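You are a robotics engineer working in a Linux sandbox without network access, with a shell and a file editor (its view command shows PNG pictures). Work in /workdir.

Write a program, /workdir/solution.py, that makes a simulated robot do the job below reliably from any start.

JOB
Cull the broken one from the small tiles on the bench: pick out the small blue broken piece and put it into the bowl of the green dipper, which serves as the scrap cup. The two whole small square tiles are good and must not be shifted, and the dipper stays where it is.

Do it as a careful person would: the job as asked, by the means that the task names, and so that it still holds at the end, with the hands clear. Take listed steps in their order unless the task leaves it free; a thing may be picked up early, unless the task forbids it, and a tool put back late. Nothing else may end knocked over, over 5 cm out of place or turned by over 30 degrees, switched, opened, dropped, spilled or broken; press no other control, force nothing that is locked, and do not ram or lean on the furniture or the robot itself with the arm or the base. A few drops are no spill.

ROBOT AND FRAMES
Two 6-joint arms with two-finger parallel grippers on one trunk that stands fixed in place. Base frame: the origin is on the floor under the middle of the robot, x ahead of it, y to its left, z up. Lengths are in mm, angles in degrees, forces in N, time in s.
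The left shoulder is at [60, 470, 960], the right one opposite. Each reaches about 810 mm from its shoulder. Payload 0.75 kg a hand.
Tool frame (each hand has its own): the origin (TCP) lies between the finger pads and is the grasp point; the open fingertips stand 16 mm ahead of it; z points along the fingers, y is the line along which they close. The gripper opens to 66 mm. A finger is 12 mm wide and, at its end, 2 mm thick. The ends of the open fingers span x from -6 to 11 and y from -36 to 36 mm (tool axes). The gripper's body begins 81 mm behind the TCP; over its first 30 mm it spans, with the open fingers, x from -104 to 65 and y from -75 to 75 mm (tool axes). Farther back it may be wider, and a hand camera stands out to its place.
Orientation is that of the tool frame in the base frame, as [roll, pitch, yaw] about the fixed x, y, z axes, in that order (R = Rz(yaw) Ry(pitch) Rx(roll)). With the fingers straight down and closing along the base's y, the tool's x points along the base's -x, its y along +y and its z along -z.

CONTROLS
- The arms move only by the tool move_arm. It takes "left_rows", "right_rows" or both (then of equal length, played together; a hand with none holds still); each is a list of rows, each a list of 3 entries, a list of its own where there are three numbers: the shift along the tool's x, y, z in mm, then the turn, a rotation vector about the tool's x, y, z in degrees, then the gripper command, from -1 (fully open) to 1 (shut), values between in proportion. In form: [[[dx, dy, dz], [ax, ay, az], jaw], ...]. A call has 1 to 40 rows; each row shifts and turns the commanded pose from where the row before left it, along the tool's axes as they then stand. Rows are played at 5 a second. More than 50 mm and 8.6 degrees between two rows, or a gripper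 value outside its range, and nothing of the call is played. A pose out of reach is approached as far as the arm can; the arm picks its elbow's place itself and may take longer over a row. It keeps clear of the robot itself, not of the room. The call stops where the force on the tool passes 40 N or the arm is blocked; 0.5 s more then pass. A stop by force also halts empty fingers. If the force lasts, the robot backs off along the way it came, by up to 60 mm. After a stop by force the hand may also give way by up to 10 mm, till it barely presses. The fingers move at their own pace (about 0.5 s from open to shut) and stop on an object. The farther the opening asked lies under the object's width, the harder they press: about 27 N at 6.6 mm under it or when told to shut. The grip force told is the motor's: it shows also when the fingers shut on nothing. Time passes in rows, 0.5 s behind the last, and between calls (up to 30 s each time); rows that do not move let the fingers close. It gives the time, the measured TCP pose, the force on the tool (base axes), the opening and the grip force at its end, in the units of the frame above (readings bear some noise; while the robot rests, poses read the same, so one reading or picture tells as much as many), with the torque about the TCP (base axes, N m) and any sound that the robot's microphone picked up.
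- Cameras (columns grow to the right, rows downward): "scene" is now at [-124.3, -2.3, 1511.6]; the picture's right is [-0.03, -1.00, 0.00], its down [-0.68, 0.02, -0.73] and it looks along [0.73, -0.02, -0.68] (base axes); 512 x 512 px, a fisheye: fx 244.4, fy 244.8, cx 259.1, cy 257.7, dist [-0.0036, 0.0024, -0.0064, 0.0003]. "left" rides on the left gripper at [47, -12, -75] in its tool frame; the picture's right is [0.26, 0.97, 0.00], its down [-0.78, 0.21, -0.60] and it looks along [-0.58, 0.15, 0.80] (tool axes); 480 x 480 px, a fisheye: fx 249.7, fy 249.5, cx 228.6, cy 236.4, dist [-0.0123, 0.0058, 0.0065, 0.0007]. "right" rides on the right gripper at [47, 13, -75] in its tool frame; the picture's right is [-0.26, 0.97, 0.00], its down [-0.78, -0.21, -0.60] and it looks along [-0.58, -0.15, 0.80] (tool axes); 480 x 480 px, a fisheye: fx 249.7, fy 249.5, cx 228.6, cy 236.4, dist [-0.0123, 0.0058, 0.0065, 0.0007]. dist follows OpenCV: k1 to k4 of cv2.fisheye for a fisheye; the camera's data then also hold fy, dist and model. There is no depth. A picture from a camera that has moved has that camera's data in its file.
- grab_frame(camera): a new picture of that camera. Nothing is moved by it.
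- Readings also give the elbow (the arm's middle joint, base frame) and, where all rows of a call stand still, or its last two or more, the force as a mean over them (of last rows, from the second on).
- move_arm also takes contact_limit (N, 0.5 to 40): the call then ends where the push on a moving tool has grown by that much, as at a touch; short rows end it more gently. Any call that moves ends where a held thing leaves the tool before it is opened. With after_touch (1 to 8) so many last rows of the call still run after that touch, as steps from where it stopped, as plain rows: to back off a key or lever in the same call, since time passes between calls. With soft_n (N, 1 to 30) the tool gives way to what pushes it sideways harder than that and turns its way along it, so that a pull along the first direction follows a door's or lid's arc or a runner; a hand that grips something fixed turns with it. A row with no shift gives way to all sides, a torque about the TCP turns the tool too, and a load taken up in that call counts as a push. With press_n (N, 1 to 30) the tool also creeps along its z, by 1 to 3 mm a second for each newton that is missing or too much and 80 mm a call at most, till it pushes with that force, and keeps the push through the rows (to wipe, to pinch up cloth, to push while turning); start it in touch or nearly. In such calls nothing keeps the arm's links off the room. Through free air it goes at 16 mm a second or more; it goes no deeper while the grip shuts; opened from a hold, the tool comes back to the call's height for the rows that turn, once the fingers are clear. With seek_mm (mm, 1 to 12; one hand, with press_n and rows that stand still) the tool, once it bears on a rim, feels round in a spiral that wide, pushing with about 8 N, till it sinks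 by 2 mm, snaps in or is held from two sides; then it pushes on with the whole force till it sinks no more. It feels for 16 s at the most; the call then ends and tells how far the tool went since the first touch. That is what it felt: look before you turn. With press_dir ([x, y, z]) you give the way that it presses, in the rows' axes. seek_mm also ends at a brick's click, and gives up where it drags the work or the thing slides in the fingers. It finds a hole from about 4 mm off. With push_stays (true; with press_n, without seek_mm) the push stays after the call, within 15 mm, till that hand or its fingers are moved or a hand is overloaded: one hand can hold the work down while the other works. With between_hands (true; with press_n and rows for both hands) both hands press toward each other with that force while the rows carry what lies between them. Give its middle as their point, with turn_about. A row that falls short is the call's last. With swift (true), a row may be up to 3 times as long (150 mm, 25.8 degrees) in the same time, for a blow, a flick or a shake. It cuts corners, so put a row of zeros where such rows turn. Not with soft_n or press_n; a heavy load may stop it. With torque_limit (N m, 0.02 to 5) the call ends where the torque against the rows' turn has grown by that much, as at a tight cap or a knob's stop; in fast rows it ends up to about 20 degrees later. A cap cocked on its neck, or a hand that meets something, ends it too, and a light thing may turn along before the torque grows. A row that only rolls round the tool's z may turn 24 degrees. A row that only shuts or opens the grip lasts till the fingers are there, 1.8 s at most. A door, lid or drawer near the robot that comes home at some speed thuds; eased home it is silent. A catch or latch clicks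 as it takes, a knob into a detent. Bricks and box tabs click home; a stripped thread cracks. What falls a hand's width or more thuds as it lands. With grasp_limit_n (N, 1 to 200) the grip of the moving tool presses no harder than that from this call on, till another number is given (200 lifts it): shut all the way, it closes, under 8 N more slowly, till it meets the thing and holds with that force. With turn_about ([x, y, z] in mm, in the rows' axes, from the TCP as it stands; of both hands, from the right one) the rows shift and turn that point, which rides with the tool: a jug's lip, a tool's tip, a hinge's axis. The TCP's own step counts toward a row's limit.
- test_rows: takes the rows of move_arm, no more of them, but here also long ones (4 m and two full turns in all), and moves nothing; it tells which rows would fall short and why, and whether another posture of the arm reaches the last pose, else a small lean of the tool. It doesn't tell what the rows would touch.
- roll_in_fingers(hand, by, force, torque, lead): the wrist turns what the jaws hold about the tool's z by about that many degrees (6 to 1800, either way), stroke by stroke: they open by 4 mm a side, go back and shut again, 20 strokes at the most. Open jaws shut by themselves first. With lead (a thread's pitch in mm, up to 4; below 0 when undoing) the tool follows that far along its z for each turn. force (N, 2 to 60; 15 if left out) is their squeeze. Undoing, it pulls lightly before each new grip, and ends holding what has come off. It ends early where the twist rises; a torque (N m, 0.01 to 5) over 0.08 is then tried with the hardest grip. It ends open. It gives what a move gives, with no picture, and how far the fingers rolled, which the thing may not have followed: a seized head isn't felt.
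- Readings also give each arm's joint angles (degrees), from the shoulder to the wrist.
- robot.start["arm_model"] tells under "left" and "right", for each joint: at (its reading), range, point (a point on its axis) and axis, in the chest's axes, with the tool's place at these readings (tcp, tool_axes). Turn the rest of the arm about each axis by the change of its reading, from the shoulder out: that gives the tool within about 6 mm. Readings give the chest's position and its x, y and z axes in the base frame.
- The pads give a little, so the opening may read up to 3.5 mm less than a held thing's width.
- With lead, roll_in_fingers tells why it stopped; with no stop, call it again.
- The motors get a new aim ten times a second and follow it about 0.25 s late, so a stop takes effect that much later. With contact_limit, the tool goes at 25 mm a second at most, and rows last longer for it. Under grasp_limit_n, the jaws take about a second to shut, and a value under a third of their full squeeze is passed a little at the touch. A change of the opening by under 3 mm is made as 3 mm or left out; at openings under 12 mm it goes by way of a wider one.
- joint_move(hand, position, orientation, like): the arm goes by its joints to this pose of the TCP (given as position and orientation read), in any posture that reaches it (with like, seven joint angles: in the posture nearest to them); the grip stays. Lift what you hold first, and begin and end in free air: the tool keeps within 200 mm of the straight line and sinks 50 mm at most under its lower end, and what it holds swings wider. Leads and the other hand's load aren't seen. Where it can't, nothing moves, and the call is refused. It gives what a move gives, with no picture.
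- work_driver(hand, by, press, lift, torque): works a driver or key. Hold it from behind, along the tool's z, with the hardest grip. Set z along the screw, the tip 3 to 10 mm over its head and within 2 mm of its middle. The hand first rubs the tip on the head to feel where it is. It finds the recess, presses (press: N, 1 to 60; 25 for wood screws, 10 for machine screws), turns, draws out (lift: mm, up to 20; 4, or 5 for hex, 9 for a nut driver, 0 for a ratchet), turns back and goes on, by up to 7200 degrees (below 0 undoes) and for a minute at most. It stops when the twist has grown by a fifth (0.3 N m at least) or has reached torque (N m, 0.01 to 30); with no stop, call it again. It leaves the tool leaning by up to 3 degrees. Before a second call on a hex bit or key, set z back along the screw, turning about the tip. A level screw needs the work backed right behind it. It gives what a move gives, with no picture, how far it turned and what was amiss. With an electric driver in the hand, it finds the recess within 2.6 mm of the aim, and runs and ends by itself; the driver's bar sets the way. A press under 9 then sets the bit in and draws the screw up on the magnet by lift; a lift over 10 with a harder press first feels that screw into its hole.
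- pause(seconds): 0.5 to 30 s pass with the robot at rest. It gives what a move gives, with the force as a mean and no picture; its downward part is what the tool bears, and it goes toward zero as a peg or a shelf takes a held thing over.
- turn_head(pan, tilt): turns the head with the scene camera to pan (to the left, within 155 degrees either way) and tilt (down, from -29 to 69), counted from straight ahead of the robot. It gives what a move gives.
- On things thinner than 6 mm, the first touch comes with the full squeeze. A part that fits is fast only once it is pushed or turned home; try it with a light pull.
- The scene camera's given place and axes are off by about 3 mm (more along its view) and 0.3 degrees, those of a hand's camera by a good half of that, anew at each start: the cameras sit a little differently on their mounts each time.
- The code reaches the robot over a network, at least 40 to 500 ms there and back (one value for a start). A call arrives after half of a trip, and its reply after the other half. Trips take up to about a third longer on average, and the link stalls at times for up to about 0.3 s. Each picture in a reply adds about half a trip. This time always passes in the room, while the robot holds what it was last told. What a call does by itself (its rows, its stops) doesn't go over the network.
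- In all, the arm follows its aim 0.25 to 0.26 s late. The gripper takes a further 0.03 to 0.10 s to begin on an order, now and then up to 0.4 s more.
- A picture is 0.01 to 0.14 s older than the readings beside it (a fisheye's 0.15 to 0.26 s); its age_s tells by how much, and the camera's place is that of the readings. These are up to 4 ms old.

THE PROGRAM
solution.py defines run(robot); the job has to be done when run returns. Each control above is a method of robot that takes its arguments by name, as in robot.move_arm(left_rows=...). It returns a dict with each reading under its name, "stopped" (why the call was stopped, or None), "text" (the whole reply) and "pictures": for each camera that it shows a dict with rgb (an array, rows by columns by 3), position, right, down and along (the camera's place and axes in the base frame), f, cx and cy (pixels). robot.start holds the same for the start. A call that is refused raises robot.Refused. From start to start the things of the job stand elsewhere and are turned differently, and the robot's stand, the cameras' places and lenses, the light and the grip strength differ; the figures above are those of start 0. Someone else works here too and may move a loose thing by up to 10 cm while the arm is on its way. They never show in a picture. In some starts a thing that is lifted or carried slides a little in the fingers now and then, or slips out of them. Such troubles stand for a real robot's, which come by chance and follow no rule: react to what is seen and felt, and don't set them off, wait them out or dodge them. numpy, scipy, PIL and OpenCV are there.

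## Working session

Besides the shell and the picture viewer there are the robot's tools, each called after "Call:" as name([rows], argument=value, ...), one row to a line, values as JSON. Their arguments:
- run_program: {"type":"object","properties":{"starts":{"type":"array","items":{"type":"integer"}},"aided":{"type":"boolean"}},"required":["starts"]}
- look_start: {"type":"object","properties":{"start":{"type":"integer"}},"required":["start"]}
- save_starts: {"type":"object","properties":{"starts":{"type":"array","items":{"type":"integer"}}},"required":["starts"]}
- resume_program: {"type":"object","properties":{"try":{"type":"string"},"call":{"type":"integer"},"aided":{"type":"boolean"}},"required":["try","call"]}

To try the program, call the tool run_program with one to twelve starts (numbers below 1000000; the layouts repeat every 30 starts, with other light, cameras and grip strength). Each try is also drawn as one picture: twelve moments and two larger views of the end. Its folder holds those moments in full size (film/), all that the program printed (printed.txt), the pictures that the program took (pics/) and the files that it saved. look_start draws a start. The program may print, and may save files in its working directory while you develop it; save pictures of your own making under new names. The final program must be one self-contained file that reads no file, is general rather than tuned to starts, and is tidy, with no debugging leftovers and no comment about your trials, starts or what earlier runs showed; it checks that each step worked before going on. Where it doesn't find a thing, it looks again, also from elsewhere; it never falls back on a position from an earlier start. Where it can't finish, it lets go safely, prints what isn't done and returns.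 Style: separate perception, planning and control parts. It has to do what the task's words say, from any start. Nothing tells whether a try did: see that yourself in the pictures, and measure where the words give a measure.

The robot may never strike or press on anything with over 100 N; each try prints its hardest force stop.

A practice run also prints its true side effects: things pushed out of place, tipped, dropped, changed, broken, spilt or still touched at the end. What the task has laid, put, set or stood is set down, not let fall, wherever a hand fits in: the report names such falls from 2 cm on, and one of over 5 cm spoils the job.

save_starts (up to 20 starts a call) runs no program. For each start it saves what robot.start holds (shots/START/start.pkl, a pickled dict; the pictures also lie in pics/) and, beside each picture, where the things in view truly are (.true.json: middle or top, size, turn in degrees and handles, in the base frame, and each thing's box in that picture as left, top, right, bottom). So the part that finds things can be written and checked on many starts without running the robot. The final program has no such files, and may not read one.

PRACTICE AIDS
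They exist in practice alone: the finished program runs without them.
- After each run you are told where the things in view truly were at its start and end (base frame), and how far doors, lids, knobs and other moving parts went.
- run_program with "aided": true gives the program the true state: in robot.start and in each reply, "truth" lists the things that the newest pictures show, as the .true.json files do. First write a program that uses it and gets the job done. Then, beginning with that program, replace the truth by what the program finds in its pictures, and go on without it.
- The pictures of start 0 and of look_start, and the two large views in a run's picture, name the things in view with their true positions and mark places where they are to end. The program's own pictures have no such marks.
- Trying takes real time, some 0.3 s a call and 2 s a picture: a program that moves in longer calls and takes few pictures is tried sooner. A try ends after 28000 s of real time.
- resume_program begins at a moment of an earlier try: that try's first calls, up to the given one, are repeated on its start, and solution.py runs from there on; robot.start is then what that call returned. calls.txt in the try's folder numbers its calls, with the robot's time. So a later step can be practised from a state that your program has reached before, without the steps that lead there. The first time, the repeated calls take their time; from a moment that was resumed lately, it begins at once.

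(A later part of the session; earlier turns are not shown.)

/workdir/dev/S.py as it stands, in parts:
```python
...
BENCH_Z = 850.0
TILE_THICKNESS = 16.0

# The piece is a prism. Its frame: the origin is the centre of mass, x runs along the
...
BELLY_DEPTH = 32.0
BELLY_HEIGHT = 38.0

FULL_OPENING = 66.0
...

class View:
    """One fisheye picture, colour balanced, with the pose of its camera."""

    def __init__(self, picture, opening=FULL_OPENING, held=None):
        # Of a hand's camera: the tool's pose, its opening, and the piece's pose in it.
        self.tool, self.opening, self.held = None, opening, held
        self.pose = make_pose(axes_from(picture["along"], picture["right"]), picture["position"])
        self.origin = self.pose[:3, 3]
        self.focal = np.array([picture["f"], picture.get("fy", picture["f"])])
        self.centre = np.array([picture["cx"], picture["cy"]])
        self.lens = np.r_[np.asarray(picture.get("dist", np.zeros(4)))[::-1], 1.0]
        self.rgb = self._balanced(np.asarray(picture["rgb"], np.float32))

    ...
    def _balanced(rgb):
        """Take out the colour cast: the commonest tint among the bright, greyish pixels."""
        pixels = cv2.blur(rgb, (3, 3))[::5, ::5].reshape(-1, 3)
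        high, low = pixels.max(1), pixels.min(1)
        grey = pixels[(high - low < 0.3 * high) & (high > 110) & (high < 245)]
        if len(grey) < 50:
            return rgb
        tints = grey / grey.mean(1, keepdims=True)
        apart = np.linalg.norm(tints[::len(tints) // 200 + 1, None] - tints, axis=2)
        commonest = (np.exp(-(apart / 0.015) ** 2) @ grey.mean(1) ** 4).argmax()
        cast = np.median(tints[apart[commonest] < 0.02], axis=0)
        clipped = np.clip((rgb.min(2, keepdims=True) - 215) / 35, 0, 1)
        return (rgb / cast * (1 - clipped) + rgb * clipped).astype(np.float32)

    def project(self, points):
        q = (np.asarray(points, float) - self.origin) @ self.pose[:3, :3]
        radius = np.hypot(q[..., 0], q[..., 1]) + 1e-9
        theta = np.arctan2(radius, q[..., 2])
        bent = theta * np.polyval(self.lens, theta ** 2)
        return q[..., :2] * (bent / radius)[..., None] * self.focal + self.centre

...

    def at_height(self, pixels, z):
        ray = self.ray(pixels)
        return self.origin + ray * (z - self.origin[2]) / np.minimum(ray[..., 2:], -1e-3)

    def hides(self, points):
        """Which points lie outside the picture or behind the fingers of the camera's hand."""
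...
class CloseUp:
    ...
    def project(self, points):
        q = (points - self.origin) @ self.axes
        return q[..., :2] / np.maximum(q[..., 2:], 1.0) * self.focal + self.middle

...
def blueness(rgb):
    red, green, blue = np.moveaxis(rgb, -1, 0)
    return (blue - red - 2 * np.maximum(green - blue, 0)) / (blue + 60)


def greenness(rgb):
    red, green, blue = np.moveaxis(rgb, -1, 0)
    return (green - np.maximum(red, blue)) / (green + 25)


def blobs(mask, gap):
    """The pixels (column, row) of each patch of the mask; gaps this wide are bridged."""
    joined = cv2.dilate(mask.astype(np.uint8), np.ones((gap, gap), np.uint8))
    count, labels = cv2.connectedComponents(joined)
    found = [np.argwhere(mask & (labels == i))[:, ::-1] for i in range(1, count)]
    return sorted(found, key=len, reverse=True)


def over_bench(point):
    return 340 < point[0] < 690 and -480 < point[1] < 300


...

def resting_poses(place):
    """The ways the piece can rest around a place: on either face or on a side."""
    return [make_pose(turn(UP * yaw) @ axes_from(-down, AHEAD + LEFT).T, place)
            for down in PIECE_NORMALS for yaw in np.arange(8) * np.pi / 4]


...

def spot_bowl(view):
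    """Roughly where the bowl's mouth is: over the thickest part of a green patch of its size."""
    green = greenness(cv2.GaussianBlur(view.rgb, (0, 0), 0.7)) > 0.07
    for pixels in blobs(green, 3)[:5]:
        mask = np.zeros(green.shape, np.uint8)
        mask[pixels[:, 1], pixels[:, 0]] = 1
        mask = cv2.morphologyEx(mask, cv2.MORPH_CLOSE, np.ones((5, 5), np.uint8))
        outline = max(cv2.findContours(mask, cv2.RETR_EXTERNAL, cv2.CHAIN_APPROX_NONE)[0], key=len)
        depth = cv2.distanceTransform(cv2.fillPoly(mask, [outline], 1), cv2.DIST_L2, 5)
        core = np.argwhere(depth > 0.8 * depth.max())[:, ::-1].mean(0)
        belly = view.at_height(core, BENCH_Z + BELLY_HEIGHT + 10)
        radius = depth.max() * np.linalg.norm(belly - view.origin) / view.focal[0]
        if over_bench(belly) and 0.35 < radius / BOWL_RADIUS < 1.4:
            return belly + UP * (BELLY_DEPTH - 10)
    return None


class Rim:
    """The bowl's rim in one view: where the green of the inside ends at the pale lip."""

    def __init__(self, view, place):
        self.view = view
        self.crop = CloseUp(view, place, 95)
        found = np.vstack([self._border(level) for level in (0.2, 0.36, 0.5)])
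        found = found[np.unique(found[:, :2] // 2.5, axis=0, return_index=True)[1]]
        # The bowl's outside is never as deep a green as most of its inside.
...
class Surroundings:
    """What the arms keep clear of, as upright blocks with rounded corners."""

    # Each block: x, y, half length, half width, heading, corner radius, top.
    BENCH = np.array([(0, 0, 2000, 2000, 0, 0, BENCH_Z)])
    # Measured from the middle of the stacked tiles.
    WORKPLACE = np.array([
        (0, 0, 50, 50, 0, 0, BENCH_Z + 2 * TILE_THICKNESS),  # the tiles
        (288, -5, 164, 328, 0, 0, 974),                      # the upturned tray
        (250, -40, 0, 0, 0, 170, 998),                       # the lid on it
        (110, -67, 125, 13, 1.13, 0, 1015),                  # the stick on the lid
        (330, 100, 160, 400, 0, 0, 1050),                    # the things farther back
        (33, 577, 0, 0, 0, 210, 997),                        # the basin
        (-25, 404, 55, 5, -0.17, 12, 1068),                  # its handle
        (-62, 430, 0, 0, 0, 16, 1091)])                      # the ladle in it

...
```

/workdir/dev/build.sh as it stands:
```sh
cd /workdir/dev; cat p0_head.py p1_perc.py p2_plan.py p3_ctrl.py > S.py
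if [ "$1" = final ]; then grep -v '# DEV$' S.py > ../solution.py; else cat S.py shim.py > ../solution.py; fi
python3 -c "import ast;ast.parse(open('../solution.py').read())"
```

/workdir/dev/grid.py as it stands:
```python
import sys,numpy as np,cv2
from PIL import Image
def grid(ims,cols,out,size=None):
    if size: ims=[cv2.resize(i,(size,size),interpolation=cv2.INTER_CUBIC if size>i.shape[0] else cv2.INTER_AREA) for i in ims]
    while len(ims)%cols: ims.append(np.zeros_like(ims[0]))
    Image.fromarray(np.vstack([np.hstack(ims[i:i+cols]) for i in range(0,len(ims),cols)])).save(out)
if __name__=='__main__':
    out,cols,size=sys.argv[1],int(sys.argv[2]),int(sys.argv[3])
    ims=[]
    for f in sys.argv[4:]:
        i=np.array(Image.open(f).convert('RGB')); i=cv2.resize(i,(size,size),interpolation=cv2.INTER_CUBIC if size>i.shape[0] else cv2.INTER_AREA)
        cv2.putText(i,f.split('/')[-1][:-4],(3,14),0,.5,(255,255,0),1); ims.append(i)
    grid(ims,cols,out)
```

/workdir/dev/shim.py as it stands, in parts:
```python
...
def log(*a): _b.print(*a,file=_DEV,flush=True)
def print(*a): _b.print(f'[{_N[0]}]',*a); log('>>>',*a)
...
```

```bash
cd /workdir/runs; sed -n '/track_held_piece/,/Setback/p' 010_start66/dev.txt | head -60 | cut -c1-150 | grep -v "^ [0-9]* t=.*n=[34] " | head -40; cat ../dev/viz.py ../dev/base.py
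```

```text
   [34r] track_held_piece q=0.92 (array([ 436.6, -120.8,  941.7]), array([-0.2,  1. , -0.1])) [ 2.   2.8 -2. ]
 35 t=73.9 right n=15 [460.5, -38.0, 1025.7] F [2.6, 1.9, 5.5] w 42.0 31.9 q [ 35  26  75  50  53 -75]   
 36 t=75.7 right n=5 [462.9, -37.6, 1004.0] F [2.4, 2.7, 5.5] w 42.0 31.7 q [ 35  27  77  52  51 -78]   
   [37r] track_held_piece q=0.70 (array([457.3, -25.9, 997.2]), array([-3.7, -7.4,  2.4])) [ 1.2  0.4 -0.9]
 38 t=82.5 left n=18 [441.3, 30.3, 1098.8] F [-12.8, 12.2, -4.8] w 66.0 0.0 q [40 19 69 34 54 33]   
   [39l] track_piece q=0.79 (array([458.2, -26.4, 984.8]), array([  1. ,  -0.5, -12.5])) [-1.7  4.6  4.5]
 41 t=88.2 left n=10 [448.2, 30.6, 1042.4] F [2.6, -2.2, 6.4] w 52.1 0.1 q [39 21 79 41 45 29]   
   [45l] track_piece q=0.91 (array([460.1, -24.4, 984.7]), array([ 1.8,  2. , -0.1])) [1.2 0.6 0.5]
      gap 60 miss [0.9 5.5 3.2]
 46 t=95.5 left n=6 [452.2, 13.8, 1023.9] F [-13.4, 12.7, -3.0] w 52.1 0.2 q [41 24 76 40 44 32]   
   [48l] track_piece q=0.89 (array([459. , -22.9, 984.8]), array([-1.1,  1.5,  0.1])) [ 0.8 -0.2  1.9]
      gap 30 miss [-0.6  0.1  2.7]
 49 t=100.2 left n=6 [460.2, -6.6, 999.5] F [-13.6, 13.5, -1.2] w 52.1 0.1 q [42 29 73 40 42 32]   
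   [53l] track_piece q=0.86 (array([461. , -23. , 982.5]), array([ 2. , -0.1, -2.3])) [-0.9  0.6 -1.5]
      gap 0 miss [3.7 1.9 1.2]
   [58l] track_piece q=0.82 (array([459.6, -22.4, 983.4]), array([-1.4,  0.6,  0.9])) [ 0.9 -0.   1.6]
      gap 0 miss [-4.2 -0.4 -0.6]
   [63l] track_piece q=0.90 (array([461.5, -23.2, 981.1]), array([ 1.9, -0.8, -2.2])) [-1.3  0.  -1.8]
      gap 0 miss [2.  3.1 1.1]
   [68l] track_piece q=0.80 (array([461.2, -23.5, 980.9]), array([-0.3, -0.3, -0.2])) [ 0.  -0.9 -0.8]
      gap 0 miss [-1.  -3.3 -3.6]
>>> Setback: the left hand could not be lined up with the piece.
   [78r] track_held_piece q=0.86 (array([ 510.9,    3.4, 1003.9]), array([ 5.9,  2.7, -4.1])) [-1.3  1.6  0.9]
 79 t=157.1 right n=11 [464.0, -34.8, 1003.1] F [14.4, 11.7, -1.6] w 41.8 30.6 q [ 35  28  75  50  52 -76]   
   [80r] track_held_piece q=0.58 (array([456.8, -32.9, 994.1]), array([ -4.9, -16.2,   0.5])) [ 4.6  1.  -0.4]
 81 t=163.8 left n=19 [444.2, 19.9, 1096.2] F [-13.9, 13.4, -6.0] w 52.1 0.0 q [41 23 64 32 58 38]   
   [82l] track_piece q=0.79 (array([459.4, -24.8, 985.2]), array([ 2.6,  8.1, -8.9])) [-5.3  2.5  3.4]
 84 t=169.4 left n=11 [451.6, 32.4, 1018.2] F [16.6, -13.0, 1.3] w 52.1 0.1 q [38 22 81 46 44 24]   
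 85 t=171.3 left n=5 [451.4, 37.6, 1036.7] F [15.4, -12.5, 0.0] w 52.1 0.0 q [38 20 81 46 44 24]   
   [87l] track_piece q=0.92 (array([461.2, -22.1, 989.9]), array([1.9, 2.6, 4.7])) [1.7 0.5 0.9]
      gap 60 miss [1.7 5.7 4.1]
 88 t=175.7 left n=6 [452.9, 20.6, 1038.7] F [-13.0, 11.7, -3.3] w 52.1 0.0 q [40 22 79 46 43 25]   
 89 t=177.7 left n=5 [457.7, 16.7, 1022.8] F [-13.2, 12.1, -3.3] w 52.1 0.1 q [40 24 78 46 42 25]   
   [92l] track_piece q=0.92 (array([461.4, -22.1, 990.8]), array([0.2, 0. , 1. ])) [ 0.   0.1 -0. ]
      gap 30 miss [0.9 1.2 0.9]
 93 t=183.6 left n=6 [460.9, -3.9, 1002.8] F [-13.8, 13.2, -1.3] w 52.1 0.1 q [41 29 74 45 42 26]   
import numpy as np,cv2,json
from PIL import Image
from grid import grid
def loadpic(f):
    p=json.load(open(f+'.json')); p['rgb']=np.array(Image.open(f+'.png').convert('RGB')); return p
def draw(S,view,place,pieces=(),mouths=(),text='',reach=75,size=300,gamma=1):
    c=S.CloseUp(view,np.array(place,float),reach); im=(255*np.clip(c.rgb/255,0,1)**gamma).astype(np.uint8); k=size/im.shape[0]
    im=cv2.resize(im,(size,size),interpolation=cv2.INTER_CUBIC)
    P=lambda X:(((c.project(X)+.5)*k-.5)*16).astype(np.int32)
    for T,col in zip(pieces,[(255,0,0),(255,255,0)]):
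        if T is None: continue
        q=P(S.transform(T,S.PIECE_CORNERS))
        cv2.polylines(im,[q[:4],q[4:]]+[q[[i,i+4]] for i in range(4)],True,col,1,cv2.LINE_AA,4)
    a=np.linspace(0,6.283,60)
    for T,col in zip(mouths,[(255,0,255),(255,255,0)]):
        if T is None: continue
        cv2.polylines(im,[P(S.transform(T,np.c_[np.cos(a),np.sin(a),0*a]*S.MOUTH_RADIUS)),P(S.transform(T,[[0,0,0],[0,0,-63]]))],True,col,1,cv2.LINE_AA,4)
    cv2.putText(im,text,(3,14),0,.45,(0,0,0),3);cv2.putText(im,text,(3,14),0,.45,(255,255,0),1)
    return im
import numpy as np, pickle
from scipy.spatial.transform import Rotation as Rot
def pose(r,h):
    return np.array(r[h+'_position'],float), Rot.from_euler('xyz',r[h+'_orientation'],degrees=True).as_matrix()
def rows_to(p0,R0,p1,R1,jaw,step=40,ang=8):
    rv=Rot.from_matrix(R0.T@R1).as_rotvec()
    n=max(1,int(np.ceil(max(np.linalg.norm(p1-p0)/step,np.degrees(np.linalg.norm(rv))/ang))))
    rows=[];R=R0
    for i in range(n):
        rows.append([(R.T@(p1-p0)/n).tolist(),np.degrees(rv/n).tolist(),jaw]); R=R@Rot.from_rotvec(rv/n).as_matrix()
    return rows
def frame(z,y):
    z=np.array(z,float);z/=np.linalg.norm(z);y=np.array(y,float);y=y-z*(y@z);y/=np.linalg.norm(y)
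    return np.column_stack([np.cross(y,z),y,z])
LOG=[]
def log(tag,r):
    LOG.append((tag,r)); pickle.dump(LOG,open('log.pkl','wb')); return r
```

```bash
cd /workdir/dev; cat > heads.py <<'E'
import pickle,glob,json,numpy as np,os
def truth(s):
    th={t['name']:t for f in glob.glob(f'../shots/{s%30}/pics/*.true.json') for t in json.load(open(f))['things']}
    d=th['green dipper'];yaw=np.radians(d['yaw']);t=np.radians(d['tilt']);h=np.array([np.cos(yaw),np.sin(yaw),0]); n=h*np.sin(t)+[0,0,np.cos(t)]
    C=np.array(d['centre'])-49.5*(h*np.cos(t)-[0,0,np.sin(t)])+33*n
    return dict(tiles=np.array(th['small diamond tile']['centre']),mouth=C,n=n)
def load():
    D=[]
    for d in sorted(glob.glob('../runs/0*/log.pkl')):
        s=int(d.split('start')[1].split('/')[0]); 
        try: st,L,*_=pickle.load(open(d,'rb'))
        except Exception: continue
        k=0
        for e in L:
            if len(e)==3 and e[0]=='grab_frame' and 'scene' in e[2]['pictures'] and k<3:
                p=e[2]['pictures']['scene']
                if int(p.get('tag','99s')[:-1])<12: D.append((f'r{d[8:11]}_{s}_{p["tag"]}',p,truth(s))); k+=1
    for d in sorted(glob.glob('../shots/*'),key=lambda d:int(d.split('/')[-1])):
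        s=int(d.split('/')[-1]); D.append((f's{s}',pickle.load(open(d+'/start.pkl','rb'))['pictures']['scene'],truth(s)))
    return D
if __name__=='__main__': D=load(); pickle.dump(D,open('heads.pkl','wb')); print(len(D),sum(n[0]=='r' for n,_,_ in D))
E
python3 heads.py; cat > t25.py <<'E'
import S,pickle,numpy as np,cv2
from grid import grid
D=pickle.load(open('heads.pkl','rb')); ims=[]
X,Y=np.meshgrid(np.arange(700,330,-2.),np.arange(320,-480,-2.),indexing='ij'); P=np.stack([X,Y,0*X+882],-1)
for n,p,t in [d for d in D if d[0] in('r010_60_4s','r010_61_4s','r010_63_4s','r010_87_4s')]+D[-70::4][:12]:
    v=S.View(p); m=v.project(P).astype(np.float32); im=cv2.remap(np.asarray(p['rgb']),m[...,0],m[...,1],cv2.INTER_LINEAR)
    cv2.putText(im,n,(3,14),0,.5,(255,0,0),2); ims.append(im)
grid(ims,4,'../v.png')
E
python3 t25.py
```

```text
128 58
```

View /workdir/v.png

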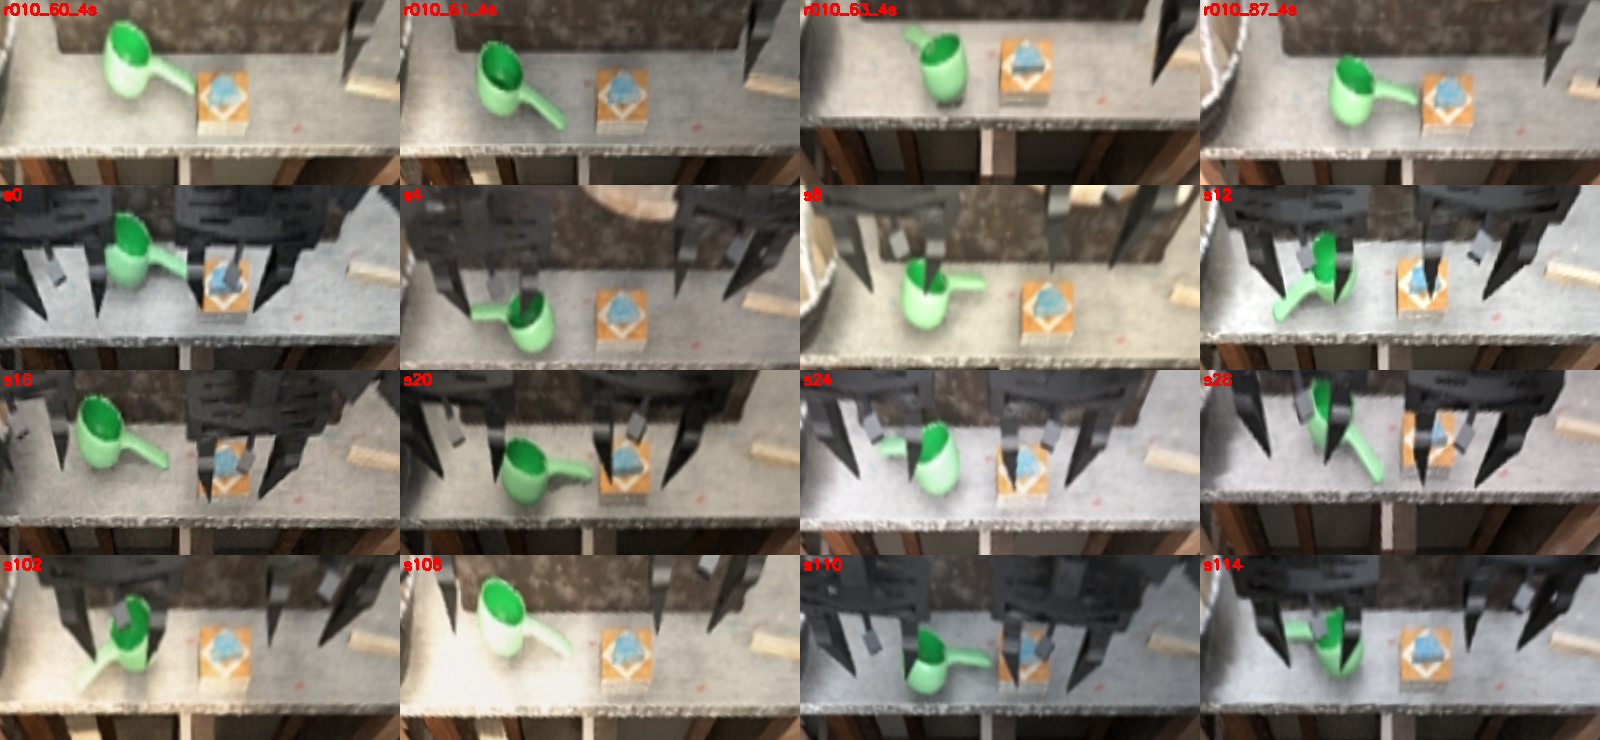

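```bash
cd /workdir/dev; cp p1_perc.py old_p1.py; python3 - <<'E'
s=open('p1_perc.py').read()
a=s.index('        self.rgb = self._balanced('); b=s.index('        clipped = np.clip(')
s=s[:a]+'''        self.rgb = np.asarray(picture["rgb"], np.float32)
        self.rgb = self._balanced(self.rgb)

    def _balanced(self, rgb):
        """Take out the colour cast: the commonest tint of the grey bench, or else of the whole picture."""
        smooth = cv2.blur(rgb, (3, 3))
        bench = bench_grid(BENCH_Z)[::4, ::4].reshape(-1, 3)
        columns, rows = self.project(bench[~self.hides(bench)]).astype(int).T
        for pixels in (smooth[rows, columns], smooth[::5, ::5].reshape(-1, 3)):
            high, low = pixels.max(1), pixels.min(1)
            grey = pixels[(high - low < 0.3 * high) & (high > 95) & (high < 245)]
            if len(grey) > 200:
                break
        else:
            return rgb
        tints = grey / grey.mean(1, keepdims=True)
        apart = np.linalg.norm(tints[::len(tints) // 200 + 1, None] - tints, axis=2)
        commonest = (np.exp(-(apart / 0.015) ** 2) @ grey.mean(1) ** 4).argmax()
        cast = np.median(tints[apart[commonest] < 0.02], axis=0)
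'''+s[b:]
s=s.replace('''class View:
''','''MAP_STEP = 2.0


def bench_grid(z):
    """Points at one height all over the part of the bench that is worked on."""
    x, y = np.meshgrid(np.arange(340, 690, MAP_STEP), np.arange(-460, 280, MAP_STEP), indexing="ij")
    return np.stack([x, y, np.full_like(x, z)], -1)


class View:
''',1)
s=s.replace('''    def at_height(self, pixels, z):
        ray = self.ray(pixels)
        return self.origin + ray * (z - self.origin[2]) / np.minimum(ray[..., 2:], -1e-3)
''','''    def from_above(self, z):
        """The bench's grid at this height, and the colour seen at each of its points."""
        grid = bench_grid(z)
        pixels = self.project(grid).astype(np.float32)
        return grid, cv2.remap(self.rgb, pixels[..., 0], pixels[..., 1], cv2.INTER_LINEAR)
''')
s=s.replace('''def blobs(mask, gap):''','''def orangeness(rgb):
    red, green, blue = np.moveaxis(rgb, -1, 0)
    return (np.minimum(red, 1.3 * green) - blue - 2 * np.maximum(green - red, 0)) / (red + 60)


def blurred(image, mm):
    return cv2.GaussianBlur(image, (0, 0), mm / MAP_STEP)


def blobs(mask, gap):''')
a=s.index('def over_bench'); b=s.index('def resting_poses')
s=s[:a]+'''def spot_tiles(view):
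    """The middle of the stacked tiles' top: an orange square of their size."""
    grid, rgb = view.from_above(TILES_Z)
    orange = blurred(orangeness(rgb), 2)
    squares = []
    for level in (0.16, 0.22, 0.28):
        for cells in blobs(orange > level, 15):
            points = grid[cells[:, 1], cells[:, 0], :2].astype(np.float32)
            middle, sides, _ = cv2.minAreaRect(points)
            misfit = np.abs(np.array(sides) - TILE_WIDTH).max()
            if misfit < 15 and cv2.contourArea(cv2.convexHull(points)) > 0.8 * np.prod(sides):
                squares.append((misfit, np.r_[middle, TILES_Z]))
    log('      tiles', [round(q[0]) for q in squares])  # DEV
    return min(squares, key=lambda square: square[0])[1] if squares else None


def spot_piece(view):
    """Roughly where the piece lies: the spot of its size that is bluest against its surroundings."""
    grid, rgb = view.from_above(TILES_Z)
    blue = np.maximum(blueness(rgb), 0)
    contrast = blurred(blue, 8) - 1.5 * blurred(blue, 40)
    log('      blue contrast %.3f' % contrast.max())  # DEV
    return grid[np.unravel_index(contrast.argmax(), contrast.shape)] if contrast.max() > 0.06 else None


def spot_bowl(view):
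    """Roughly where the bowl's mouth is: the middle of the deepest green."""
    grid, rgb = view.from_above(MOUTH_Z)
    green = blurred(greenness(rgb), 5)
    log('      green %.3f' % green.max())  # DEV
    cells = blobs(green > max(0.65 * green.max(), 0.15), 5)
    if not cells or len(cells[0]) * MAP_STEP ** 2 < 600:
        return None
    return grid[cells[0][:, 1], cells[0][:, 0]].mean(0)


'''+s[b:]
a=s.rindex('def spot_bowl'); b=s.index('class Rim')
s=s[:a]+s[b:]
open('p1_perc.py','w').write(s)
s=open('p0_head.py').read()
s=s.replace('TILE_THICKNESS = 16.0\n','TILES_Z = BENCH_Z + 32  # the top of the two stacked tiles\nTILE_WIDTH = 100.0\n').replace('BELLY_HEIGHT = 38.0\n','MOUTH_Z = BENCH_Z + 70\n')
open('p0_head.py','w').write(s)
s=open('p2_plan.py').read()
s=s.replace('(0, 0, 50, 50, 0, 0, BENCH_Z + 2 * TILE_THICKNESS),  # the tiles','(0, 0, 50, 50, 0, 0, TILES_Z),                       # the tiles')
open('p2_plan.py','w').write(s)
E
sh build.sh; cat > t26.py <<'E'
import S,pickle,numpy as np,time
np.set_printoptions(suppress=True,precision=0,linewidth=200)
D=pickle.load(open('heads.pkl','rb')); LG=[]; S.log=lambda *a:LG.append(' '.join(map(str,a)).strip())
E=[]
for n,p,t in D:
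    LG.clear(); t0=time.time(); v=S.View(p); r=[f(v) for f in(S.spot_tiles,S.spot_piece,S.spot_bowl)]
    e=[np.full(2,np.nan) if x is None else x[:2]-y[:2] for x,y in zip(r,(t['tiles'],t['tiles']+(1,-1,0),t['mouth']))]
    E.append(np.r_[n[0]=='r',np.concatenate(e),float(LG[1].split()[-1]),float(LG[2].split()[-1])])
    if (n[0]=='r' and np.isnan(E[-1]).any()) or any(np.linalg.norm(x)>k for x,k in zip(e,(9,35 if n[0]=='s' else 25,40 if n[0]=='s' else 20))): print(n,*e,LG)
E=np.array(E); R=E[E[:,0]==1]; np.set_printoptions(precision=2)
print('runs mean',np.nanmean(R,0),'\nsd',np.nanstd(R,0),'\nmin',np.nanmin(R,0),'\nmax',np.nanmax(R,0)); print('shots found',np.isfinite(E[E[:,0]==0]).sum(0),time.time()-t0)
E
python3 t26.py
```

```text
r008_35_4s [nan nan] [15.  1.] [ 31. -10.] ['tiles []', 'blue contrast 0.146', 'green 0.386']
r008_35_6s [nan nan] [15.  3.] [ 32. -10.] ['tiles []', 'blue contrast 0.147', 'green 0.389']
r008_44_4s [-3. 11.] [ 7. 11.] [-5. 12.] ['tiles [8, 2, 4]', 'blue contrast 0.213', 'green 0.481']
r008_44_6s [-3. 11.] [ 7. 11.] [-5. 12.] ['tiles [8, 2, 4]', 'blue contrast 0.210', 'green 0.483']
r009_35_4s [nan nan] [15.  3.] [35. -7.] ['tiles []', 'blue contrast 0.143', 'green 0.387']
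r009_35_6s [nan nan] [15.  3.] [35. -7.] ['tiles []', 'blue contrast 0.143', 'green 0.386']
r010_60_4s [7. 6.] [19.  7.] [11.  5.] ['tiles [4, 2]', 'blue contrast 0.200', 'green 0.504']
r010_60_8s [8. 8.] [19.  9.] [11.  8.] ['tiles [5, 0]', 'blue contrast 0.203', 'green 0.504']
r010_61_4s [11.  8.] [23.  9.] [12.  8.] ['tiles [6, 2]', 'blue contrast 0.210', 'green 0.503']
r010_61_6s [11.  8.] [23.  9.] [12.  8.] ['tiles [6, 2]', 'blue contrast 0.212', 'green 0.501']
r010_63_4s [18. -1.] [31. -1.] [16.  0.] ['tiles [12, 4]', 'blue contrast 0.197', 'green 0.491']
r010_63_6s [19. -1.] [31. -1.] [16.  0.] ['tiles [10, 6]', 'blue contrast 0.197', 'green 0.491']
r010_65_4s [1. 2.] [11.  3.] [28. -4.] ['tiles [6]', 'blue contrast 0.196', 'green 0.451']
r010_65_6s [1. 2.] [11.  3.] [28. -4.] ['tiles [6, 2]', 'blue contrast 0.197', 'green 0.452']
r010_67_4s [-5.  8.] [3. 9.] [-3.  3.] ['tiles [8, 2, 4]', 'blue contrast 0.218', 'green 0.495']
r010_67_6s [-5.  8.] [3. 9.] [-3.  3.] ['tiles [6, 2, 4]', 'blue contrast 0.217', 'green 0.495']
r010_68_4s [17. -1.] [27. -1.] [19.  5.] ['tiles [10, 6, 2]', 'blue contrast 0.205', 'green 0.494']
r010_68_6s [16. -1.] [27.  1.] [19.  5.] ['tiles [10, 6, 2]', 'blue contrast 0.206', 'green 0.493']
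s2 [18. -3.] [31. -1.] [ 18. -20.] ['tiles [8, 2]', 'blue contrast 0.201', 'green 0.466']
s4 [-10.   8.] [ 1. 11.] [-20.   7.] ['tiles [6, 0, 8]', 'blue contrast 0.208', 'green 0.443']
s7 [3. 9.] [15.  9.] [16. 29.] ['tiles [6, 2]', 'blue contrast 0.190', 'green 0.488']
s8 [7. 7.] [15.  5.] [17. 29.] ['tiles [8, 4, 2]', 'blue contrast 0.205', 'green 0.481']
s19 [15.  0.] [25.  3.] [14.  8.] ['tiles [8, 2, 4]', 'blue contrast 0.196', 'green 0.484']
s22 [ 1. 10.] [11. 11.] [ 1. 21.] ['tiles [10, 2, 6]', 'blue contrast 0.212', 'green 0.447']
s27 [11. 11.] [23.  9.] [12.  9.] ['tiles [8, 2, 4]', 'blue contrast 0.202', 'green 0.483']
s28 [14. -6.] [ 25. -21.] [18. 18.] ['tiles [12]', 'blue contrast 0.138', 'green 0.487']
s107 [12.  0.] [21.  1.] [ 6. -3.] ['tiles [8]', 'blue contrast 0.210', 'green 0.481']
s111 [12.  3.] [21.  3.] [7. 0.] ['tiles [8, 2, 4]', 'blue contrast 0.205', 'green 0.492']
s123 [-160.  358.] [19. -3.] [ 15. -17.] ['tiles [0]', 'blue contrast 0.147', 'green 0.470']
s124 [ 9. -1.] [19.  1.] [4. 7.] ['tiles [8, 3, 2]', 'blue contrast 0.208', 'green 0.485']
s133 [11.  2.] [25.  3.] [13. -2.] ['tiles [10, 2]', 'blue contrast 0.186', 'green 0.520']
runs mean [ 1.    3.05  4.   14.    4.86  6.38  2.24  0.2   0.48] 
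sd [ 0.    5.83  3.07  6.41  2.92 10.5   4.61  0.02  0.03] 
min [ 1.   -7.   -1.    3.   -1.   -8.35 -9.59  0.14  0.39] 
max [ 1.   19.   11.   31.   11.   34.79 12.45  0.22  0.51]
shots found [70 61 61 69 69 70 70 70 70] 0.07109475135803223
```

```bash
cd /workdir/dev; cat > t25.py <<'E'
import S,pickle,numpy as np,cv2,sys
from grid import grid
D=pickle.load(open('heads.pkl','rb')); ims=[]
for n,p,t in [d for d in D if d[0] in sys.argv[1:]]:
    v=S.View(p); g,rgb=v.from_above(882); o=S.blurred(S.orangeness(rgb),2)
    for im in (np.clip(rgb,0,255),np.dstack([np.clip(o*600,0,255)]*3)):
        im=np.ascontiguousarray(im[::-1,::-1].astype(np.uint8)); cv2.putText(im,n,(3,14),0,.5,(255,0,0),2); ims.append(im)
grid(ims,4,'../v.png')
E
python3 t25.py r008_35_4s s123 r010_65_4s s106 s110 r010_63_4s
```

```text
(no output)
```

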